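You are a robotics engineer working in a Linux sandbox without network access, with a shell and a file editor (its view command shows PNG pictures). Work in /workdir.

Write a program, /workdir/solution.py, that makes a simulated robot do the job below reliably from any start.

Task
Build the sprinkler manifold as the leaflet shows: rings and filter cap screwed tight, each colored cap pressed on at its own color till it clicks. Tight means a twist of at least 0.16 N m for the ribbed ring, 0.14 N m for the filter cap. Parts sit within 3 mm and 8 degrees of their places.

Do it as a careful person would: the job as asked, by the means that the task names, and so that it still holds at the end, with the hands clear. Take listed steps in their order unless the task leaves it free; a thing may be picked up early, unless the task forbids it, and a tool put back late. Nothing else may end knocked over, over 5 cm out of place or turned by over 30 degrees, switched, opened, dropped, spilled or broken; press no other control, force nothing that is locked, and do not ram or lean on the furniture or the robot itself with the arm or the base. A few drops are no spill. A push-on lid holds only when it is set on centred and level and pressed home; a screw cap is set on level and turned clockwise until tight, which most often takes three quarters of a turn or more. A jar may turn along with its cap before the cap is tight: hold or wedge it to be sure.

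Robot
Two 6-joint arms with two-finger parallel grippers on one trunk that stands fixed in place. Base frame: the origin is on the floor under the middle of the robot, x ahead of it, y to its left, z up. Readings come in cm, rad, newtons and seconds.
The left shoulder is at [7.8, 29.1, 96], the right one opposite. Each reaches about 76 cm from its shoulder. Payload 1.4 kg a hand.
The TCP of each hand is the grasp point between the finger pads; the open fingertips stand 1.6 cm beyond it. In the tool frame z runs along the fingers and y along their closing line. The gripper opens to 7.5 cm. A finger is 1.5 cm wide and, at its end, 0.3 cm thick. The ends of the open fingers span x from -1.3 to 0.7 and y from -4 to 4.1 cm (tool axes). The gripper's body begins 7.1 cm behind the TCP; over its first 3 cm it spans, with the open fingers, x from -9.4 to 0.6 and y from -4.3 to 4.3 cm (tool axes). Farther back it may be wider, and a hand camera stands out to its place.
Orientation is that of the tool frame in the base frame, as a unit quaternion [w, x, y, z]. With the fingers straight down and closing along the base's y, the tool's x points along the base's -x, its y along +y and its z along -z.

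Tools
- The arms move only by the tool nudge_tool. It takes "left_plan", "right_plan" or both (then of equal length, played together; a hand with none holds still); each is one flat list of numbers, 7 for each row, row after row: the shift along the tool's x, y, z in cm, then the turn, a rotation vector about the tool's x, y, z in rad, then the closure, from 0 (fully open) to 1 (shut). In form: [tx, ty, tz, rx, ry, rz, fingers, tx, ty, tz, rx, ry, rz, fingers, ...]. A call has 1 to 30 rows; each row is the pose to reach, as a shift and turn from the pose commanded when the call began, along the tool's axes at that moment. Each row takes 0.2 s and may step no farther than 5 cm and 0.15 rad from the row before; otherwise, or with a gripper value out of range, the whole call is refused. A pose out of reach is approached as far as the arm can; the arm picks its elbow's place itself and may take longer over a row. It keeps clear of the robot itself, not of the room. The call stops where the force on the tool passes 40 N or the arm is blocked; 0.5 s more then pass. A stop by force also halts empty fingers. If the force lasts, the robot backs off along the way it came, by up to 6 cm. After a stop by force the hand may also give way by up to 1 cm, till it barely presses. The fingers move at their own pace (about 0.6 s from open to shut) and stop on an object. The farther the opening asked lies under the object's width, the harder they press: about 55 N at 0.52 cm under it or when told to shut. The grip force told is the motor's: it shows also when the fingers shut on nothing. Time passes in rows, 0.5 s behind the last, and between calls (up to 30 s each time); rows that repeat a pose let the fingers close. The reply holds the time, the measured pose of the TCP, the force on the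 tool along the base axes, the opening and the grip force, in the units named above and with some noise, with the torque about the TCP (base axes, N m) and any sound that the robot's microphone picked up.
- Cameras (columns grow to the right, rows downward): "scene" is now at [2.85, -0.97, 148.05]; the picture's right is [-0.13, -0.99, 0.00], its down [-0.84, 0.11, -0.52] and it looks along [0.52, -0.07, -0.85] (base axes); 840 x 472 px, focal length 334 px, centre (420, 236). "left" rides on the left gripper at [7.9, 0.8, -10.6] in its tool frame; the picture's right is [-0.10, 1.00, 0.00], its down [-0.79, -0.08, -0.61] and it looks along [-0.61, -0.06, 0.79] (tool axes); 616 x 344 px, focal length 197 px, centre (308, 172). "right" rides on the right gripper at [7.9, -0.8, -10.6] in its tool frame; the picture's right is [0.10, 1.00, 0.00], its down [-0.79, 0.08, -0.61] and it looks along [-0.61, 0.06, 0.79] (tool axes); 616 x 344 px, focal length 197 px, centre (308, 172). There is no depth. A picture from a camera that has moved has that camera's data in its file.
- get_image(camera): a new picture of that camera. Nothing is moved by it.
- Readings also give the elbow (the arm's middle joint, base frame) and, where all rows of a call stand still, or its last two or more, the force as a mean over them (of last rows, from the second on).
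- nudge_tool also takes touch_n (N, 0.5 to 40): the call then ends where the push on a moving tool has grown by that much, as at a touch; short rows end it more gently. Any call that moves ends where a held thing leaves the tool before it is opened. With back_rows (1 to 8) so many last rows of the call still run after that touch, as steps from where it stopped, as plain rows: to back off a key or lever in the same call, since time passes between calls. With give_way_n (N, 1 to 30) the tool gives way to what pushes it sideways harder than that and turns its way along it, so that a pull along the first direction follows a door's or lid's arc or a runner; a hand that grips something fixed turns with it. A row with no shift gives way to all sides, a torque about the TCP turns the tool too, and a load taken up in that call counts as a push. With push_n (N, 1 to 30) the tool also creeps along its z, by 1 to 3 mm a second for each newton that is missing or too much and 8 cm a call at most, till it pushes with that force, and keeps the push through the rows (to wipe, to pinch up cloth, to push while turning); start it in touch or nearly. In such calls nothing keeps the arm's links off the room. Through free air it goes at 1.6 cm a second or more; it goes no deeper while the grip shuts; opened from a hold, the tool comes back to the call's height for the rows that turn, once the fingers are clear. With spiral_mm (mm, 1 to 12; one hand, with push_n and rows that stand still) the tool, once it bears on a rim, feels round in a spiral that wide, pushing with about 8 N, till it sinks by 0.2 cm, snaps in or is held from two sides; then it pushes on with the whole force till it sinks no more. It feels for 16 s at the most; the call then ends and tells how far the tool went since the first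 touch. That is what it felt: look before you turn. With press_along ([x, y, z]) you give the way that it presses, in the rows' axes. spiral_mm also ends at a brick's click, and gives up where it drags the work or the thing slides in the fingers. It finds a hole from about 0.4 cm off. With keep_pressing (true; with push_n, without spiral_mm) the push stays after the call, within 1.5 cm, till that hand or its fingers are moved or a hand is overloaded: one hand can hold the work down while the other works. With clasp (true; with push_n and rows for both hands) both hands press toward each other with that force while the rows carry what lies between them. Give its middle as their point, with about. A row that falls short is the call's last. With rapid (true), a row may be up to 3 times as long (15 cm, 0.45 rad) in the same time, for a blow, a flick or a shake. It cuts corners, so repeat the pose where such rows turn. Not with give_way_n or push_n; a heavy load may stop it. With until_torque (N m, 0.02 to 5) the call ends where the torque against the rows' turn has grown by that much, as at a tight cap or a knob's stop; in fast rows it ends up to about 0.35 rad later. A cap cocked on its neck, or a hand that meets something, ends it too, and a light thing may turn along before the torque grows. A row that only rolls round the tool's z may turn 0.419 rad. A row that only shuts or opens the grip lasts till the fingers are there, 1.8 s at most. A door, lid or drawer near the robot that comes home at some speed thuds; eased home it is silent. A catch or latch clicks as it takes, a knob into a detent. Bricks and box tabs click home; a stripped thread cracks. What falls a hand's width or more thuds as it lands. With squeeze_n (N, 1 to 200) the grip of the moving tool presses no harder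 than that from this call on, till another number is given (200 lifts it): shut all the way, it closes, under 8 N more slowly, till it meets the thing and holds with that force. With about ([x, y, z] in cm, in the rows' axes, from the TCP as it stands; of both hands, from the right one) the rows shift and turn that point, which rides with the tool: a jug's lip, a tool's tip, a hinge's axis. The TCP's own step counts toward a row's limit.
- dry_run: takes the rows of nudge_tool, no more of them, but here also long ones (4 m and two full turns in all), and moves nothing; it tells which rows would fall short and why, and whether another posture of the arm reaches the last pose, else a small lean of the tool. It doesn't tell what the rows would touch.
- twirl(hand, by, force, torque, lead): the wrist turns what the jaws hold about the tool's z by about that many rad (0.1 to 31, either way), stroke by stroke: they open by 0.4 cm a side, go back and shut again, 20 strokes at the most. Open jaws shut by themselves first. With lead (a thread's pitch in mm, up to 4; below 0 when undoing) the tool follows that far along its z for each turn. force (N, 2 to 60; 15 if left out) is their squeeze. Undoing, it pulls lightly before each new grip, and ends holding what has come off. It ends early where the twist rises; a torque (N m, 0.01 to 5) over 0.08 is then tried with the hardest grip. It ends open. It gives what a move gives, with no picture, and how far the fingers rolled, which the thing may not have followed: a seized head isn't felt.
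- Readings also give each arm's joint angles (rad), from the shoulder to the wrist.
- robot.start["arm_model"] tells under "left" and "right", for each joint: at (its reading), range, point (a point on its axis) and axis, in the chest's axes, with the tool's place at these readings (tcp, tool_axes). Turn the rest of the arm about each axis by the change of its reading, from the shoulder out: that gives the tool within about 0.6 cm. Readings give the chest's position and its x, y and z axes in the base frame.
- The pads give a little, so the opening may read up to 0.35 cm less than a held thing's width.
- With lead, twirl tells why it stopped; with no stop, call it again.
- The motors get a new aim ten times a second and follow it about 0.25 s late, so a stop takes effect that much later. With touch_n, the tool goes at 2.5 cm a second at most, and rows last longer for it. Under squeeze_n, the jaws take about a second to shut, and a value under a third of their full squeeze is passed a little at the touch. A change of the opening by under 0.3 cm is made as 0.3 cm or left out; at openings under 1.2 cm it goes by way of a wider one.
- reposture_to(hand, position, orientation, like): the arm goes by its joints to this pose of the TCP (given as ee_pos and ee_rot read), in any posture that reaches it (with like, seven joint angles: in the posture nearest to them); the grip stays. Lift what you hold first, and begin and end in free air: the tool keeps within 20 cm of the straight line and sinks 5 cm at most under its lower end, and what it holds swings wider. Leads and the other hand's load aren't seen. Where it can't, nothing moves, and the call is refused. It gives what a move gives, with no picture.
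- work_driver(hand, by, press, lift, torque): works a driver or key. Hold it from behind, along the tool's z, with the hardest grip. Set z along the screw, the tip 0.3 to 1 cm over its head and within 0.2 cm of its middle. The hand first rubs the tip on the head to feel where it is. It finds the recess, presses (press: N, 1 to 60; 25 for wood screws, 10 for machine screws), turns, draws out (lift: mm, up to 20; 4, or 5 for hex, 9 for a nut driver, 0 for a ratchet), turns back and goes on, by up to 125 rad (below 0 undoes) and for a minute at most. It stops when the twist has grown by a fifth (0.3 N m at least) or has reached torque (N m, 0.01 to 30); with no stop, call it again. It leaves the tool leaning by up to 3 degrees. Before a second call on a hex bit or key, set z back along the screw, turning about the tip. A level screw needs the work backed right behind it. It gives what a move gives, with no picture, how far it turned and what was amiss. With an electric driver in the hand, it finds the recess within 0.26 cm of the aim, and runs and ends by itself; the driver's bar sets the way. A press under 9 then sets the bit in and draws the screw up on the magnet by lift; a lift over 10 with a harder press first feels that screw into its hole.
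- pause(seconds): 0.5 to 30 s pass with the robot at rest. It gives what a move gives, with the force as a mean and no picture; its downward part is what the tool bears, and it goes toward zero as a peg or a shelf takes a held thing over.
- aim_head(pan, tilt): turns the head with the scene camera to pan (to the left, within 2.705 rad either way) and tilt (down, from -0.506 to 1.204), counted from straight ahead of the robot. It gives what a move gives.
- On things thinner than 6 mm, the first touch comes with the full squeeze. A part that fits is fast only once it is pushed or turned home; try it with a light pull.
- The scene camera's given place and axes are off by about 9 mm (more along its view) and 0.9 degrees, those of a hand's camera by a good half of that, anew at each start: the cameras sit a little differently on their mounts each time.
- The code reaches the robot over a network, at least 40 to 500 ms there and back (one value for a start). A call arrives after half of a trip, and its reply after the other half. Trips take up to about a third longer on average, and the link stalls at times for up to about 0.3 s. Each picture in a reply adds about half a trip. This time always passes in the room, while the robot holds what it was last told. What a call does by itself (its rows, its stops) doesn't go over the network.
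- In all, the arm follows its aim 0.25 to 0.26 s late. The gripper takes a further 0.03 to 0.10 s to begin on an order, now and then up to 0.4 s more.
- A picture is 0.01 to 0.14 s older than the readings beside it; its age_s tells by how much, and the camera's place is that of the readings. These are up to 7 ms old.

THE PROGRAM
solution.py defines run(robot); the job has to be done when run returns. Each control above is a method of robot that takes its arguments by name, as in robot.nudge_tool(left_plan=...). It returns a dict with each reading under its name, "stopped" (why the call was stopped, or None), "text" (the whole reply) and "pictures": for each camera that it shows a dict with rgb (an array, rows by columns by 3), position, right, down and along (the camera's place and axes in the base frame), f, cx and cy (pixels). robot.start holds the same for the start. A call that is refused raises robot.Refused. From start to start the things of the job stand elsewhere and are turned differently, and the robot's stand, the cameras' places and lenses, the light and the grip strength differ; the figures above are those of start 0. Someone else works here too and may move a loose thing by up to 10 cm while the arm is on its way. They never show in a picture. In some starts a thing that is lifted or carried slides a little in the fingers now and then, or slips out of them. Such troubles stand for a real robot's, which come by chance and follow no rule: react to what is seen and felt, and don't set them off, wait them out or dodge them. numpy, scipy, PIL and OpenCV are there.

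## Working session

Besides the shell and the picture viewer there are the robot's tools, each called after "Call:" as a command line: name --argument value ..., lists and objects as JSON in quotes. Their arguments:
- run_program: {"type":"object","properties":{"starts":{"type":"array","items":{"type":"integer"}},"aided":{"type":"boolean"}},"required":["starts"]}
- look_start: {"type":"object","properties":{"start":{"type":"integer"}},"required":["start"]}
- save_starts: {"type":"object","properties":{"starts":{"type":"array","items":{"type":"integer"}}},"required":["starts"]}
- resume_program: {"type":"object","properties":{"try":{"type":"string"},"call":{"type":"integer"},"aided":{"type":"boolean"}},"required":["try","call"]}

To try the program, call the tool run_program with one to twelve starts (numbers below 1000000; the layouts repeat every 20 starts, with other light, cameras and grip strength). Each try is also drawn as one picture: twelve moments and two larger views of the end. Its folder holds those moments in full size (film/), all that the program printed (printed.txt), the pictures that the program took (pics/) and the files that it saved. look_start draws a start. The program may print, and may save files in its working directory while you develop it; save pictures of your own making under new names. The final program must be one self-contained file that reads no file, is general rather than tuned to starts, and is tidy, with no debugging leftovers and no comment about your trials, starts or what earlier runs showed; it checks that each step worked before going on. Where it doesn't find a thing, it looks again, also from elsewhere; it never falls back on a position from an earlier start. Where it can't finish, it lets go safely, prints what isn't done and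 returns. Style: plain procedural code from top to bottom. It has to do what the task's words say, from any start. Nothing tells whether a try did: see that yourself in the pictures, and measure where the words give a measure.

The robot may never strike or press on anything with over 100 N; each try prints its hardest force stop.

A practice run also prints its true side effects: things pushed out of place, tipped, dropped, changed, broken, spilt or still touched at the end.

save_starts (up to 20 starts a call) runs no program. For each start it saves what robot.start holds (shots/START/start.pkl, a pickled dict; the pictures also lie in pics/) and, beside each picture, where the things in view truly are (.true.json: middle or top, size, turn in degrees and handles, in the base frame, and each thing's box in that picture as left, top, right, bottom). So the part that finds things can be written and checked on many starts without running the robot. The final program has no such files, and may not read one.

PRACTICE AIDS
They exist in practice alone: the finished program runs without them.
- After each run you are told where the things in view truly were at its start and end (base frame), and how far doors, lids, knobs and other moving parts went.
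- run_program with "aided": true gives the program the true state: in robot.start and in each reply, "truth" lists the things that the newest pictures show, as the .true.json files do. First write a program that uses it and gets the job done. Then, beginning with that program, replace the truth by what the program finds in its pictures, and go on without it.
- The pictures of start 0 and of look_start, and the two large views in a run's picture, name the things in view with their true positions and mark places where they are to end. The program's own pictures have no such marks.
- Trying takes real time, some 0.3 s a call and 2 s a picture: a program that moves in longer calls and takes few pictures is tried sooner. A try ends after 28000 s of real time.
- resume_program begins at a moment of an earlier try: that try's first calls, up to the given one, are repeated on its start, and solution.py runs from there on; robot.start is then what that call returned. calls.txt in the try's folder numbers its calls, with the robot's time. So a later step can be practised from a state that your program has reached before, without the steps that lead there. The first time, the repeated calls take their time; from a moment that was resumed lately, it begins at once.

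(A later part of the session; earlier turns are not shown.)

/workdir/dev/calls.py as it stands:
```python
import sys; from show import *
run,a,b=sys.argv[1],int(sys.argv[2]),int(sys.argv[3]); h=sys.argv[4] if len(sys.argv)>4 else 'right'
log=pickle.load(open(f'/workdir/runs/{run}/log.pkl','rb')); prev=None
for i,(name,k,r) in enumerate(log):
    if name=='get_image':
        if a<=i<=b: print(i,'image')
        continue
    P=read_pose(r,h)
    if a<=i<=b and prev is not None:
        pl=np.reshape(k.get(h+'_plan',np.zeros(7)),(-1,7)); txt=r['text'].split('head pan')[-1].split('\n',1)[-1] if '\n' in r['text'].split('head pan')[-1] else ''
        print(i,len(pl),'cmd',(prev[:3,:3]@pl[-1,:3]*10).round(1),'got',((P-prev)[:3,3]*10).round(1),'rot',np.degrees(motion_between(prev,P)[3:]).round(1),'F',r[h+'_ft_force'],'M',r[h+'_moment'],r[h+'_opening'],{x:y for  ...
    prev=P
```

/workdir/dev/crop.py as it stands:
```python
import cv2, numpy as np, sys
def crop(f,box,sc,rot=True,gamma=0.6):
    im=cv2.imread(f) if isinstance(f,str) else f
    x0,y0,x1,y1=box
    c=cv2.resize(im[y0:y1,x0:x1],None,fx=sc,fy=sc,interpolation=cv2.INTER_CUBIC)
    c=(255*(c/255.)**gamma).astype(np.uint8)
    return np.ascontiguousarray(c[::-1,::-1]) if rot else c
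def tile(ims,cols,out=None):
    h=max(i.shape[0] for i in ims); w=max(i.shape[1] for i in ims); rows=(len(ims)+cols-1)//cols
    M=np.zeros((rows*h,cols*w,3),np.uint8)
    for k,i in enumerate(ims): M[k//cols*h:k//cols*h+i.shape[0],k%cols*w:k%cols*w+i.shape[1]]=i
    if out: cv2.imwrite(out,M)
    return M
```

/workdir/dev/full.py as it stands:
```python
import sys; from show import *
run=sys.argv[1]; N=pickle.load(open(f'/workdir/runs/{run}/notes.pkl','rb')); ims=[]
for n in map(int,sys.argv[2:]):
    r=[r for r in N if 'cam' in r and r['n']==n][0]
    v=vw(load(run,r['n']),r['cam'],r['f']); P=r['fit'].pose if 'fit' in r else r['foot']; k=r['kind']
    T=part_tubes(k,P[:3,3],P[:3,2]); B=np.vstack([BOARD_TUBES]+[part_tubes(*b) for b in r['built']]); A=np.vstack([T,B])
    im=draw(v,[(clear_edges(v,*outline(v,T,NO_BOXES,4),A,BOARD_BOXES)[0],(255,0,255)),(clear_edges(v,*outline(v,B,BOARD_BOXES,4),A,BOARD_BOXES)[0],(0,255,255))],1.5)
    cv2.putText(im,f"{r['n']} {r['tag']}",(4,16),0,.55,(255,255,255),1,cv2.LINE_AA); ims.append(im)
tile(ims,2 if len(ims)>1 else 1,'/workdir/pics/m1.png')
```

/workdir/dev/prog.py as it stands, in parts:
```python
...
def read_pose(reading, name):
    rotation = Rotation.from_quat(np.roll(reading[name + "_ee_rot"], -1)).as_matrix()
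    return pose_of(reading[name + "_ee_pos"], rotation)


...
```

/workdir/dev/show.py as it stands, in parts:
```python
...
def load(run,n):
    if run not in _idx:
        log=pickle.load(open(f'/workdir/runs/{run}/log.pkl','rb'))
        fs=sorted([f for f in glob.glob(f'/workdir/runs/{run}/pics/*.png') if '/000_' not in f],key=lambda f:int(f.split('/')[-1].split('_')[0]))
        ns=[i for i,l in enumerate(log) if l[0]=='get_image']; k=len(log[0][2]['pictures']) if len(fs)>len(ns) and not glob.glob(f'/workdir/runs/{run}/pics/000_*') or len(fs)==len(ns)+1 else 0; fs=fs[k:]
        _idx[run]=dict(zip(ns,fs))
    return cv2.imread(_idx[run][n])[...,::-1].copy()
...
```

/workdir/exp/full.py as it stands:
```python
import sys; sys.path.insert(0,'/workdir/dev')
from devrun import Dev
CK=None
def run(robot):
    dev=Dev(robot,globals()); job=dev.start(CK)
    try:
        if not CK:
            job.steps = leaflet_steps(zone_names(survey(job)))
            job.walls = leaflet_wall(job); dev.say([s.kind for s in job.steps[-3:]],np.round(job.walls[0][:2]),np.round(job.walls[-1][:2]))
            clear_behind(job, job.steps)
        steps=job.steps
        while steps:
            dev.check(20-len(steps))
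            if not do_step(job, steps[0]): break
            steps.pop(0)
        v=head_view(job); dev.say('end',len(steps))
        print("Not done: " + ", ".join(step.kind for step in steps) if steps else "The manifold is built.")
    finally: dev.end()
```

View /workdir/pics/m2.png

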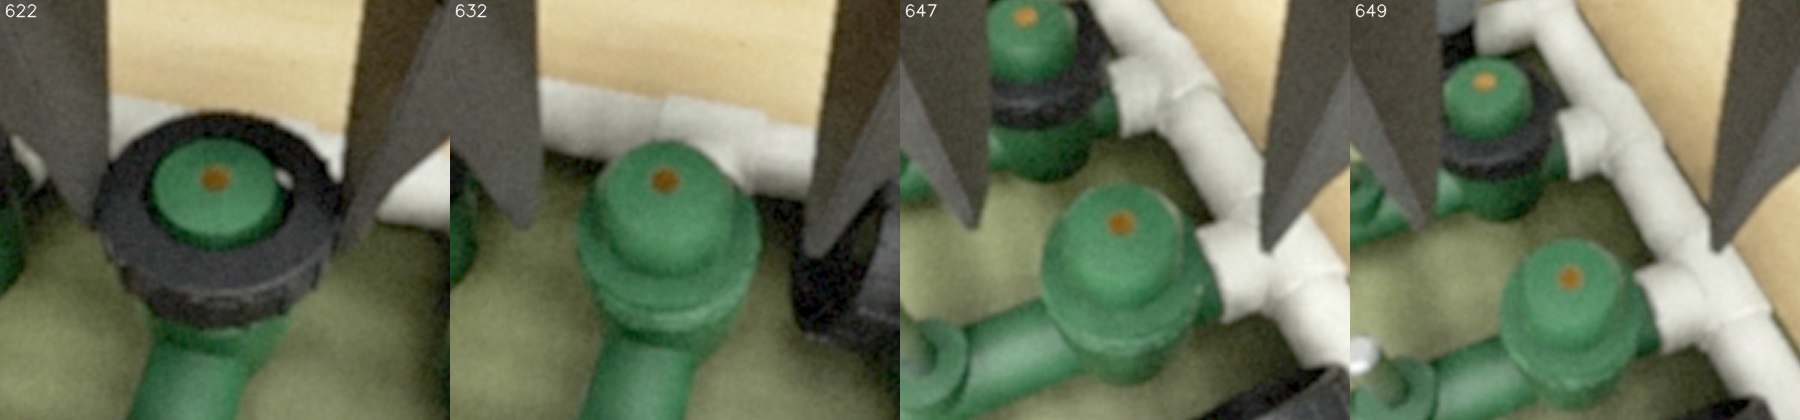

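```bash
cd /workdir/dev && python3 - <<'E'
from show import *
log=pickle.load(open('/workdir/runs/027_start8/log.pkl','rb'))
P=read_pose(log[630][2],'right'); pl=np.reshape(log[631][1]['right_plan'],(-1,7)); print((pl[:,:3]@P[:3,:3].T).round(1).tolist())
E
python3 calls.py 027_start1 49 52 right 60 | cut -c1-200; cd ../runs; f(){ awk -v a=$2 -v b=$3 '$1>=a && $1<=b' $1/notes.txt | grep -v "stock\|renew\|likeness" | cut -c1-150 | head -${4:-10}; echo; }; f 027_start2 529 560 9; f 027_start8 362 380 7; f 027_start4 268 328 24;  f 027_start1 911 935 8; f 027_start5 879 900 8
```

```text
[[-0.0, -0.0, 3.3], [-0.1, -0.0, 5.3], [-0.1, -0.0, 5.3], [-0.2, -0.0, 5.3], [-0.2, -0.1, 5.3], [-0.2, -0.1, 5.3], [-0.1, -0.1, 5.3], [-0.0, -0.1, 3.5], [-0.0, -0.1, 0.2], [-0.0, -0.1, 0.2], [-0.0, -0.1, 0.2]]
49 image
50 5 cmd [-0.3 -0.8  3.9] got [-0.4 -0.2 -0.9] rot [-0.1 -0.1 -0. ] F [-2.6, -0.7, -2.0] M [0.08, 0.05, 0.07] 3.22  
51 5 cmd [-0.5 -0.3 29.4] got [-0.1 -1.2 25.3] rot [-0.2 -0.1  0.1] F [-0.8, -0.4, -1.0] M [-0.02, -0.06, -0.03] 2.73  stopped in row 3 : the held thing left the tool
52 image
530 table bonnet [-12.55  39.62   0.01] d [0.13 0.03 0.01] [ 0. -0.  0.] 127 0.98 T [44.9, 30.2] 0.0 0
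533 table bonnet [-12.5   39.78   0.01] d [0.05 0.15 0.01] [ 0. -0.  0.] 78 0.61 T [44.9, 30.2] 0.0 0
538 table bonnet [-12.53  39.74   0.  ] d [-0.02 -0.04  0.  ] [0. 0. 0.] 63 0.45 T [44.9, 30.2] 0.0 0
541 recover 5.87 None
543 stage bonnet [-17.  11.   0.] 2.979635789199421
543 take bonnet left [-12.43  39.38   0.  ] 0.0
545 table bonnet [-12.56  39.59   0.01] d [ 0.12 -0.    0.01] [ 0. -0. -0.] 125 0.96 T [44.9, 30.2] 0.0 0
548 table bonnet [-12.61  39.65   0.01] d [-0.05  0.05  0.01] [-0.  0. -0.] 71 0.55 T [44.9, 30.2] 0.0 0
553 table bonnet [-12.63  39.65   0.01] d [-0.02  0.    0.01] [ 0. -0. -0.] 67 0.48 T [44.9, 30.2] 0.0 0

362 take bonnet left [-16.05  46.11   0.  ] 0.0
364 table bonnet [-16.5   46.54   0.01] d [ 0.06 -0.18  0.01] [ 0. -0. -0.] 90 0.71 T [31.3, 27.0] 0.0 0
368 table bonnet [-16.61  46.56   0.  ] d [-0.12  0.02  0.  ] [ 0.  0. -0.] 71 0.55 T [31.3, 27.0] 0.0 0
370 table bonnet [-16.55  46.54   0.  ] d [ 0.06 -0.02  0.  ] [-0.  0.  0.] 66 0.49 T [31.3, 27.0] 0.0 0
373 recover 6.02 None
375 take bonnet right [-16.05  46.11   0.  ] 0.65
378 table bonnet [-15.94  46.47   0.01] d [0.03 0.03 0.01] [ 0. -0. -0.] 113 0.84 T [31.3, 27.0] 0.0 0

269 recover 3.37 None
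272 stage spring [-18.5 -32.5   0. ] 2.107380585174578
272 take spring right [15.73 21.78  0.  ] 0.85
275 recover 3.37 None
278 take spring right [15.73 21.78  0.  ] 0.85
281 table spring [17.57 21.99 -0.  ] d [-0.26  0.01 -0.  ] [ 0.  0. -0.] 27 0.4 T [67.8, -7.3] 0.0 0
283 table spring [17.43 21.79 -0.  ] d [-0.14 -0.2  -0.  ] [ 0.  0. -0.] 16 0.2 T [67.8, -7.3] 0.0 0
283 recover 3.37 None
286 take spring right [15.73 21.78  0.  ] 0.85
289 recover 3.37 None
303 sought spring [ -3.68 -32.94   0.  ] 0.560687
303 take spring right [ -3.68 -32.94   0.  ] 0.3
305 table spring [ -3.07 -33.09  -0.  ] d [ 0.01 -0.03 -0.  ] [-0.  0.  0.] 21 0.34 T [54.1, -25.1] 5.6 0
308 table spring [ -2.92 -33.17   0.  ] d [ 0.15 -0.08  0.  ] [ 0. -0.  0.] 22 0.3 T [54.1, -25.1] 5.6 0
310 table spring [ -2.92 -33.2   -0.  ] d [-0.   -0.03 -0.  ] [ 0. -0. -0.] 20 0.25 T [54.1, -25.1] 5.6 0
313 recover 2.81 None
315 stage spring [-17.  35.   0.] -inf
315 stage spring [-17.  35.   0.] -inf
315 stage spring [-17.  35.   0.] -inf
326 sought spring [ -1.71 -29.32   0.  ] 0.46407318
326 stage spring [-17.  35.   0.] -inf
326 stage spring [-17.  35.   0.] -inf
328 end 14

912 table blue cap [-18.97 -10.79  -0.  ] d [ 0.04 -0.03 -0.  ] [-0. -0. -0.] 64 1.0 T [33.5, -30.1] 0.0 0
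914 table blue cap [-19.08 -10.76  -0.01] d [-0.11  0.02 -0.01] [ 0. -0. -0.] 72 0.87 T [33.5, -30.1] 0.0 0
916 table blue cap [-19.07 -10.81  -0.01] d [ 0.02 -0.04 -0.01] [-0.  0. -0.] 69 0.79 T [33.5, -30.1] 0.0 0
919 held blue cap [-18.98 -10.81   1.84] d [ 0.06  0.01 -0.01] [-0.  -0.1 -0. ] 37 1.0 T [33.5, -30.1] 1.9 0
921 held blue cap [-4.35 -4.56  9.83] d [-0.07  0.   -0.03] [ 0. -0.  0.] 8 0.22 T [48.0, -23.9] 10.0 0
921 recover 1.77 True
924 held blue cap [-17.02  21.56   1.7 ] d [ 0.01  0.   -0.03] [-0.  0. -0.] 36 1.0 T [35.3, 2.1] 1.9 0
929 down [-17.05  21.5   -0.25] F [-0. -0.  4.] tilt 0.15

880 table red cap [ -2.62 -23.28  -0.  ] d [ 0.1   0.05 -0.  ] [ 0. -0.  0.] 65 1.0 T [49.7, -37.6] 0.0 0
883 table red cap [ -2.63 -23.3   -0.01] d [-0.01 -0.02 -0.01] [ 0. -0.  0.] 80 0.98 T [49.7, -37.6] 0.0 0
887 table red cap [ -2.62 -23.28  -0.01] d [ 0.02  0.02 -0.01] [ 0.  0. -0.] 75 0.87 T [49.7, -37.6] 0.0 0
890 held red cap [ -2.5  -23.32   1.9 ] d [ 0.07 -0.02 -0.03] [ 0.   0.2 -0. ] 36 1.0 T [49.8, -37.6] 1.9 0
892 held red cap [-4.61  4.27  9.77] d [-0.04 -0.17 -0.11] [ 0. -0. -0.] 13 0.36 T [47.7, -9.9] 10.0 0
892 recover 1.79 True
895 held red cap [ -9.31 -35.42   1.47] d [ 0.03 -0.01 -0.03] [ 0.   0.1 -0. ] 34 1.0 T [43.0, -49.7] 1.5 1
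899 down [ -9.48 -35.42  -0.09] F [-1.  1.  5.] tilt 0.2
```

```bash
cd /workdir; wc -l src/*.py exp/full.py; cat src/10_model.py src/20_vision.py
```

```text
  146 src/10_model.py
  210 src/20_vision.py
  128 src/25_parts.py
  252 src/30_arm.py
  101 src/40_space.py
  387 src/50_handle.py
  274 src/60_main.py
   18 exp/full.py
 1516 total
"""Builds the sprinkler manifold in the order of its leaflet.

All places are in the board's frame (cm): the origin is on the table under the middle of the
plate, x points from the labels to the white pipe, y towards the filter, z up.
"""
from contextlib import suppress
from itertools import permutations
from types import SimpleNamespace

import cv2
import numpy as np
from scipy.optimize import least_squares
from scipy.spatial.transform import Rotation

cv2.setNumThreads(1)

# ---------------------------------------------------------------- what the things look like

WOOD, OLIVE, GREEN, BLACK = (215, 170, 105), (90, 95, 45), (32, 70, 35), (32, 26, 20)
WHITE, BRASS, GREY, TAN = (235, 220, 198), (190, 120, 30), (112, 105, 94), (200, 146, 86)
STEEL, SHINE, WIRE, MESH, RUST = (150, 135, 110), (225, 220, 210), (190, 162, 138), (135, 113, 108), (120, 80, 25)
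ZONE_COLOURS = {"red": (170, 35, 25), "blue": (50, 75, 125), "yellow": (210, 162, 35)}

# A loose part is a stack of tubes: foot, top, outer radius, inner radius, colour.
SHAPES = {
    "screen": [(0, 0.38, 1.22, 0.94, ZONE_COLOURS["blue"]), (0.38, 5.1, 1.2, 0.94, MESH),
               (5.1, 5.48, 1.21, 0.94, ZONE_COLOURS["blue"])],
    "diaphragm": [(0.11, 0.4, 1.7, 0, BLACK), (0.4, 0.42, 1.31, 0.99, WHITE), (0.4, 1.52, 0.58, 0, WHITE)],
    "spring": [(0, 1.6, 0.85, 0.66, WIRE)],
    "bonnet": [(0.05, 0.52, 1.75, 0, BLACK), (0.52, 0.8, 2.22, 0, GREEN), (0.8, 2.05, 1.55, 0, GREEN),
               (2.05, 2.41, 1.33, 0, GREEN), (2.41, 2.6, 0.34, 0, RUST)],
    "filter cap": [(0, 2.65, 2.22, 0, GREY), (2.65, 2.94, 1.96, 0, GREY)],
    "ring": [(0, 1.04, 2.76, 2.37, BLACK), (1.04, 1.25, 2.76, 1.7, BLACK), (1.25, 1.41, 2.66, 1.7, BLACK)],
    "coil": [(0.02, 0.82, 1.34, 0.57, BLACK), (0.82, 2.04, 1.34, 0.57, TAN), (2.04, 2.81, 1.34, 0.57, BLACK),
             (2.81, 2.94, 1.24, 0.57, BLACK)],
    **{name + " cap": [(0, 1.22, 0.96, 0, rgb), (1.22, 1.36, 0.83, 0, rgb)] for name, rgb in ZONE_COLOURS.items()},
}
COUNTS = {kind: 3 if kind in ("diaphragm", "spring", "bonnet", "ring", "coil") else 1 for kind in SHAPES}

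VALVE_Y = (4.31, -4.39, -13.09)
CUP_X, STEM_X, FILTER_Y = 1.6, -4.4, 13.31
PLATE_TOP, CUP_FLOOR, CUP_TOP, STEM_FOOT, STEM_TOP = 1.2, 5.2, 6.1, 4.8, 8.7
THREAD_LEAD = 0.3
X_AXIS, Y_AXIS, UP = np.eye(3)


def tube(base, axis, length, radius, hole, rgb):
    return [*base, *axis, length, radius, hole, *rgb]


def post(x, y, foot, top, radius, hole, rgb):
    return tube((x, y, foot), UP, top - foot, radius, hole, rgb)


def part_tubes(kind, foot, axis=UP):
    return np.array([tube(foot + a * axis, axis, b - a, *rest) for a, b, *rest in SHAPES[kind]])


def bare_board():
    """The board as tubes and as boxes (low corner, high corner, colour)."""
    pipe_x, pipe_z = 7.39, 2.79
    tubes = [post(CUP_X, FILTER_Y, PLATE_TOP, 6.14, 1.78, 1.35, BLACK),
             post(CUP_X, FILTER_Y, PLATE_TOP, PLATE_TOP + 0.1, 1.35, 0, BLACK),
             tube((pipe_x, -16.65, pipe_z), Y_AXIS, FILTER_Y + 16.65, 1.24, 0, WHITE),
             tube((pipe_x, -16.66, pipe_z), Y_AXIS, 1.6, 1.51, 0, WHITE),
             tube((3.1, FILTER_Y, pipe_z), X_AXIS, pipe_x - 3.1, 1.24, 0, WHITE),
             tube((CUP_X, 14.8, pipe_z), Y_AXIS, 2.02, 1.05, 0, BLACK),
             tube((CUP_X, 16.82, pipe_z), Y_AXIS, 1.18, 1.3, 0, BRASS)]
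    boxes = [[-9.88, -18.1, 0, 9.88, 18.1, PLATE_TOP, *OLIVE]]
    for y, rgb in zip(VALVE_Y, ZONE_COLOURS.values()):
        boxes.append([-9.61, y - 3.03, PLATE_TOP, -7.74, y + 3.03, PLATE_TOP + 0.02, *rgb])
        tubes += [post(CUP_X, y, PLATE_TOP, CUP_FLOOR, 2.01, 0, GREEN),
                  post(CUP_X, y, CUP_FLOOR, CUP_TOP, 2.31, 1.89, GREEN),
                  post(CUP_X, y, CUP_FLOOR, CUP_FLOOR + 0.01, 0.68, 0, BLACK),
                  post(STEM_X, y, pipe_z, STEM_FOOT, 1.24, 0, GREEN),
                  post(STEM_X, y, STEM_FOOT, STEM_TOP - 0.08, 0.49, 0, STEEL),
                  post(STEM_X, y, STEM_TOP - 0.08, STEM_TOP, 0.43, 0, SHINE),
                  tube((-6.27, y, pipe_z), X_AXIS, 10.88, 1.37, 0, GREEN),
                  tube((-7.43, y, pipe_z), X_AXIS, 1.16, 0.95, 0, BRASS),
                  tube((pipe_x, y - 1.7, pipe_z), Y_AXIS, 3.4, 1.51, 0, WHITE),
                  tube((4.61, y, pipe_z), X_AXIS, pipe_x - 4.61, 1.51, 0, WHITE)]
    return np.array(tubes), np.array(boxes)


BOARD_TUBES, BOARD_BOXES = bare_board()
NO_BOXES = BOARD_BOXES[:0]

# A finger's sections along the tool's z: z, lowest x, highest x, thickness.
FINGER = np.array([(1.6, -0.43, 0.69, 0.24), (0.35, -1.58, 0.71, 0.45), (-1.2, -2.57, 0.74, 0.71),
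                   (-5.0, -5.2, 0.81, 2.22), (-6.3, -7.5, 0.81, 2.3)])
FULL_OPENING = 7.5


# ---------------------------------------------------------------- small geometry

inv = np.linalg.inv


def unit(v):
    return v / np.linalg.norm(v, axis=-1, keepdims=True)


def turn(vectors):
    return Rotation.from_rotvec(vectors).as_matrix()


def turn_of(matrices):
    return Rotation.from_matrix(matrices).as_rotvec()


def spin(axis, angles):
    return turn(np.multiply.outer(angles, axis))


def cross(a, b):
    return a[..., [1, 2, 0]] * b[..., [2, 0, 1]] - a[..., [2, 0, 1]] * b[..., [1, 2, 0]]


def grid(*axes):
    return np.stack(np.meshgrid(*axes, indexing="ij"), -1).reshape(-1, len(axes))


def pose_of(position, rotation=np.eye(3)):
    position = np.asarray(position, float)
    pose = np.zeros(np.broadcast_shapes(position.shape[:-1], rotation.shape[:-2]) + (4, 4))
    pose[..., :3, :3], pose[..., :3, 3], pose[..., 3, 3] = rotation, position, 1
    return pose


def motion_pose(motion):
    return pose_of(motion[..., :3], turn(motion[..., 3:]))


def motion_between(a, b):
    """The shift and turn, along the outer axes, that lead from pose a to pose b."""
    return np.concatenate([b[..., :3, 3] - a[..., :3, 3], turn_of(b[..., :3, :3] @ a[..., :3, :3].swapaxes(-1, -2))], -1)


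def moved(pose, motion):
    return pose_of(pose[..., :3, 3] + motion[..., :3], turn(motion[..., 3:]) @ pose[..., :3, :3])


def placed(pose, points):
    return points @ pose[..., :3, :3].swapaxes(-1, -2) + (pose[..., None, :3, 3] if pose.ndim > 2 else pose[:3, 3])


# ---------------------------------------------------------------- pictures and the model

def make_view(picture):
    """A picture with its camera: C is its place, the columns of R are right, down and along."""
    u, _, v = np.linalg.svd(np.array([picture["right"], picture["down"], picture["along"]]).T)
    rgb = np.asarray(picture["rgb"], np.float32)
    return SimpleNamespace(rgb=rgb, f=picture["f"], centre=np.array([picture["cx"], picture["cy"]]),
                           C=np.array(picture["position"], float), R=u @ v,
                           hidden=np.zeros(rgb.shape[:2], np.uint8))


def project(view, points):
    local = (np.asarray(points) - view.C) @ view.R
    return local[..., :2] / np.maximum(local[..., 2:], 0.5) * view.f + view.centre


def rays(view, pixels):
    return unit(np.c_[(pixels - view.centre) / view.f, np.ones(len(pixels))] @ view.R.T)


def in_sight(view, pixels, margin=4):
    height, width = view.hidden.shape
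    inside = ((pixels > margin) & (pixels < [width - margin, height - margin])).all(-1)
    at = np.where(inside[..., None], pixels, 0).astype(int)
    return inside & (view.hidden[at[..., 1], at[..., 0]] == 0)


def cast(origin, directions, tubes, boxes):
    """Distance (1000 where only the table is met) and expected colour along rays."""
    axis, length, outer, inner = tubes[:, 3:6], tubes[:, 6], tubes[:, 7], tubes[:, 8]
    w = origin - tubes[:, :3]
    wa, da = (w * axis).sum(1), directions @ axis.T
    a, b, c = 1 - da * da + 1e-12, directions @ w.T - wa * da, (w * w).sum(1) - wa * wa
    with np.errstate(invalid="ignore", divide="ignore"):
        walls = [(-b - np.sqrt(b * b - a * (c - outer ** 2))) / a, (-b + np.sqrt(b * b - a * (c - inner ** 2))) / a]
        hits = [np.where((t > 0) & (np.abs(wa + t * da - length / 2) < length / 2), t, 1e3) for t in walls]
        t = (np.where(wa > length, length, 0) - wa) / da
        radial = c + 2 * b * t + a * t * t
        hits.append(np.where((t > 0) & (radial < outer ** 2) & (radial >= inner ** 2), t, 1e3))
    hits = np.hstack(hits)
    n, first = np.arange(len(directions)), hits.argmin(1)
    t = hits[n, first]
    face, k = np.divmod(first, len(tubes))
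    upward = np.clip((w[k, 2] + t * directions[:, 2] - (wa[k] + t * da[n, k]) * axis[k, 2]) / outer[k], -1, 1)
    light = np.choose(face, [0.68 + 0.32 * upward, 0.4, 0.68 + 0.32 * np.abs(axis[k, 2])])
    rgb = np.where(t[:, None] < 1e3, tubes[k, 9:] * light[:, None], WOOD)
    for box in boxes:
        with np.errstate(divide="ignore"):
            low, high = (box[:3] - origin) / directions, (box[3:6] - origin) / directions
        near = np.minimum(low, high)
        entry = near.max(1)
        hit = (entry > 0) & (entry < np.maximum(low, high).min(1)) & (entry < t)
        t[hit] = entry[hit]
        rgb[hit] = box[6:] * np.where(near[hit].argmax(1) == 2, 1, 0.55)[:, None]
    return t, rgb


def outline(view, tubes, boxes, gap):
    """Points, about gap pixels apart, and tangents on all rims, contours and box edges."""
    scale = view.f / gap / np.linalg.norm(tubes[:, :3] + tubes[:, 3:6] * tubes[:, 6:7] / 2 - view.C, axis=1)
    sizes = tubes[:, [7, 7, 8, 8, 6, 6]] * [6.3, 6.3, 6.3, 6.3, 1, 1]
    counts = np.minimum(np.ceil(sizes * scale[:, None] - 0.2), 90).astype(int).ravel()
    which = np.repeat(np.arange(len(counts)), counts)
    share = ((np.arange(len(which)) - (np.cumsum(counts) - counts)[which] + 0.5) / counts[which])[:, None]
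    t, edge = tubes[which // 6], (which % 6)[:, None]
    axis, w = t[:, 3:6], view.C - t[:, :3]
    w = w - (w * axis).sum(1, keepdims=True) * axis
    distance = np.linalg.norm(w, axis=1, keepdims=True)
    e1, e2 = w / distance, cross(axis, w / distance)
    radius = np.where(edge // 2 == 1, t[:, 8:9], t[:, 7:8])
    angle = np.where(edge >= 4, np.arccos(np.minimum(radius / distance, 1)) * (9 - 2 * edge), 2 * np.pi * share)
    points = [t[:, :3] + axis * t[:, 6:7] * np.where(edge >= 4, share, edge % 2)
              + radius * (e1 * np.cos(angle) + e2 * np.sin(angle))]
    tangents = [np.where(edge >= 4, axis, e2 * np.cos(angle) - e1 * np.sin(angle))]
    for box in boxes:
        size = box[3:6] - box[:3]
        scale = view.f / gap / np.linalg.norm(box[:3] + size / 2 - view.C)
        for along, side, level in grid([0, 1], [0, 1], [1, 0] if size[2] > 0.2 else [1]):
            count = int(min(size[along] * scale, 50)) + 1
            shares = np.tile([side, side, float(level)], (count, 1))
            shares[:, along] = (np.arange(count) + 0.5) / count
            points.append(box[:3] + shares * size)
            tangents.append(np.tile(np.eye(3)[along], (count, 1)))
    return np.vstack(points), np.vstack(tangents)


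def normals_of(view, points, tangents):
    return unit(project(view, points + 0.01 * tangents) - project(view, points) + 1e-12)[:, ::-1] * [1, -1]


def clear_edges(view, points, tangents, tubes, boxes, shading=True):
    """Those of the points that should show as plain edges (also by mere shading?), with normal and colour step."""
    keep = in_sight(view, project(view, points)) & ((points - view.C) @ view.R[:, 2] > 2)
    points, tangents = points[keep], tangents[keep]
    keep = cast(view.C, unit(points - view.C), tubes, boxes)[0] > np.linalg.norm(points - view.C, axis=1) - 0.08
    points, normals = points[keep], normals_of(view, points[keep], tangents[keep])
    pixels = project(view, points)
    a, b, c, d = (cast(view.C, rays(view, pixels + k * normals), tubes, boxes)[1] for k in (-1.6, -0.3, 0.3, 1.6))
    size = np.linalg.norm(c - b, axis=1)
    keep = (size > 14) & (np.linalg.norm(a - b, axis=1) + np.linalg.norm(d - c, axis=1) < 0.5 * size)
    keep &= shading | (np.linalg.norm(unit(c) - unit(b), axis=1) > 0.001)
    return points[keep], normals[keep], (c - b)[keep]


def match_edges(view, points, normals, steps, reach):
    """The pixel of the best fitting edge along each normal, and its weight."""
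    pixels = project(view, points)
    if len(points) == 0:
        return pixels, np.zeros(0)
    offsets = np.arange(-reach - 1, reach + 1.01, 0.5)
    profile = 0
    for k in (-1.2, 0, 1.2):
        at = ((pixels + k * normals[:, ::-1] * [1, -1] - 0.5)[:, None] + offsets[:, None] * normals[:, None])
        profile = profile + cv2.remap(view.rgb, at.astype(np.float32), None, cv2.INTER_CUBIC,
                                      borderMode=cv2.BORDER_REPLICATE) / 3
    change = profile[:, 2:] - profile[:, :-2]
    slope = (change * unit(steps)[:, None]).sum(2)
    slope *= np.clip(slope / (np.linalg.norm(change, axis=2) + 1e-6), 0, 1) ** 2
    share = slope[:, 1:-1] / np.linalg.norm(steps, axis=1)[:, None]
    peak = (slope[:, 1:-1] >= slope[:, 2:]) & (slope[:, 1:-1] > slope[:, :-2])
    score = peak * np.minimum(share, 0.6 + 0.1 * share) * np.exp(-0.5 * (offsets[2:-2] / reach) ** 2)
    n, k = np.arange(len(points)), score.argmax(1) + 1
    a, b, c = slope[n, k - 1], slope[n, k], slope[n, k + 1]
    offset = offsets[k + 1] + 0.25 * np.clip((a - c) / np.minimum(a - 2 * b + c, -1e-6), -1, 1)
    weight = np.where((score.max(1) > 0.08) & (b > 3), np.clip(b / 20, 0.2, 1), 0)
    return pixels + offset[:, None] * normals, weight


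def fit_motion(view, find_edges, pivot, prior, reaches):
    """Shifts and turns (about pivot) a model until its edges lie on those of the picture.

    find_edges(move) gives the edges of the model as moved; prior is the information matrix of
    shift and turn. Returns the motion, its information, and how many edges and what share fit.
    """
    motion, information, errors, weight = np.zeros(6), np.zeros((6, 6)), np.zeros(0), np.zeros(0)
    for reach in reaches:
        points, normals, steps = find_edges(motion)
        found, weight = match_edges(view, points, normals, steps, reach)
        levers = (points - pivot - motion[:3]) @ turn(motion[3:])
        for _ in range(5):
            arms = levers @ turn(motion[3:]).T
            points = pivot + motion[:3] + arms
            errors = ((project(view, points) - found) * normals).sum(1)
            local = (points - view.C) @ view.R
            slope = np.c_[normals, -(normals * local[:, :2]).sum(1) / local[:, 2]] * view.f / local[:, 2:] @ view.R.T
            jacobian = np.c_[slope, cross(arms, slope)]
            trust = weight / (1 + (errors / (0.3 * reach)) ** 2) ** 2 / (0.4 * reach) ** 2
            information = jacobian.T @ (jacobian * trust[:, None])
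            motion = motion - np.linalg.solve(information + prior, jacobian.T @ (trust * errors) + prior @ motion)
    count = int(((np.abs(errors) < 0.9) & (weight > 0)).sum())
    return SimpleNamespace(motion=motion, information=information, expected=len(errors), count=count, share=count / max(len(errors), 1))


def spread(shift, angle):
    """The information matrix of a motion that is known to within these sizes."""
    return np.diag(np.r_[np.broadcast_to(shift, 3), np.broadcast_to(angle, 3)] ** -2.0)


def carried(view, motion, pivot):
    """The view that sees the unmoved model as this view sees the moved one."""
    back = turn(motion[3:]).T
    return SimpleNamespace(**{**vars(view), "C": pivot + back @ (view.C - pivot - motion[:3]), "R": back @ view.R})


def fit_camera(view, tubes, pivot, prior, reaches):
    """Sets the view's camera to where the board fits the picture."""
    def find_edges(motion):
        other = carried(view, motion, pivot)
        points, normals, steps = clear_edges(other, *outline(other, tubes, BOARD_BOXES, 4), tubes, BOARD_BOXES)
        return pivot + motion[:3] + (points - pivot) @ turn(motion[3:]).T, normals, steps

    fit = fit_motion(view, find_edges, pivot, prior, reaches)
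    vars(view).update(vars(carried(view, fit.motion, pivot)))
    return fit


def tones(rgb):
    """Brightness and two colour differences, in which the light's strength is a mere offset."""
    return np.log(rgb + 25.0) @ np.array([[0.3, 1.4, -1.2], [0.5, 0, 2.4], [0.2, -1.4, -1.2]], np.float32)


def coarse_fit(view, motions, blur):
    """Of these motions of the board, takes the one at which its colours best match the picture."""
    spots = grid(np.arange(-13, 13, 1.3), np.arange(-21, 21.1, 1.3), [2.0])
    spots = spots[in_sight(view, project(view, spots))]
    directions = unit(spots - view.C)
    distance, rgb = cast(view.C, directions, BOARD_TUBES, BOARD_BOXES)
    points = view.C + directions * np.minimum(distance, -view.C[2] / directions[:, 2])[:, None]
    expected, picture = tones(rgb), cv2.GaussianBlur(tones(view.rgb), (0, 0), blur)
    expected = expected - expected.mean(0)
    scores = []
    for chunk in np.array_split(motions, len(motions) // 400 + 1):
        pixels = project(view, points @ Rotation.from_rotvec(chunk[:, 3:]).as_matrix().transpose(0, 2, 1) + chunk[:, None, :3])
        seen = cv2.remap(picture, (pixels - 0.5).astype(np.float32), None, cv2.INTER_NEAREST, borderMode=cv2.BORDER_REPLICATE)
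        seen = (seen - seen.mean(1, keepdims=True)) * in_sight(view, pixels, 0)[..., None]
        scores.append((seen * expected).sum((1, 2)) / np.sqrt((seen ** 2).sum((1, 2)) * (expected ** 2).sum() + 1e-6))
    best = np.concatenate(scores).argmax()
    vars(view).update(vars(carried(view, motions[best], np.zeros(3))))


def find_board(view):
    """Looks for the board all over the table; leaves the head's view in the board's frame."""
    view.C = view.C - [55, -10, 74]
    for size, angle, blur in ((2.0, 0.12, 3.0), (0.5, 0.03, 1.2)):
        counts = (10, 17, 5) if size > 1 else (4, 4, 4)
        x, y, yaw = grid(*(np.arange(-n, n + 1) for n in counts)).T
        coarse_fit(view, np.c_[x * size, y * size, 0 * x, 0 * x, 0 * x, yaw * angle], blur)
    return fit_camera(view, BOARD_TUBES, np.zeros(3), spread(2.0, (0.015, 0.015, 0.05)), (4, 3, 2, 2))
```

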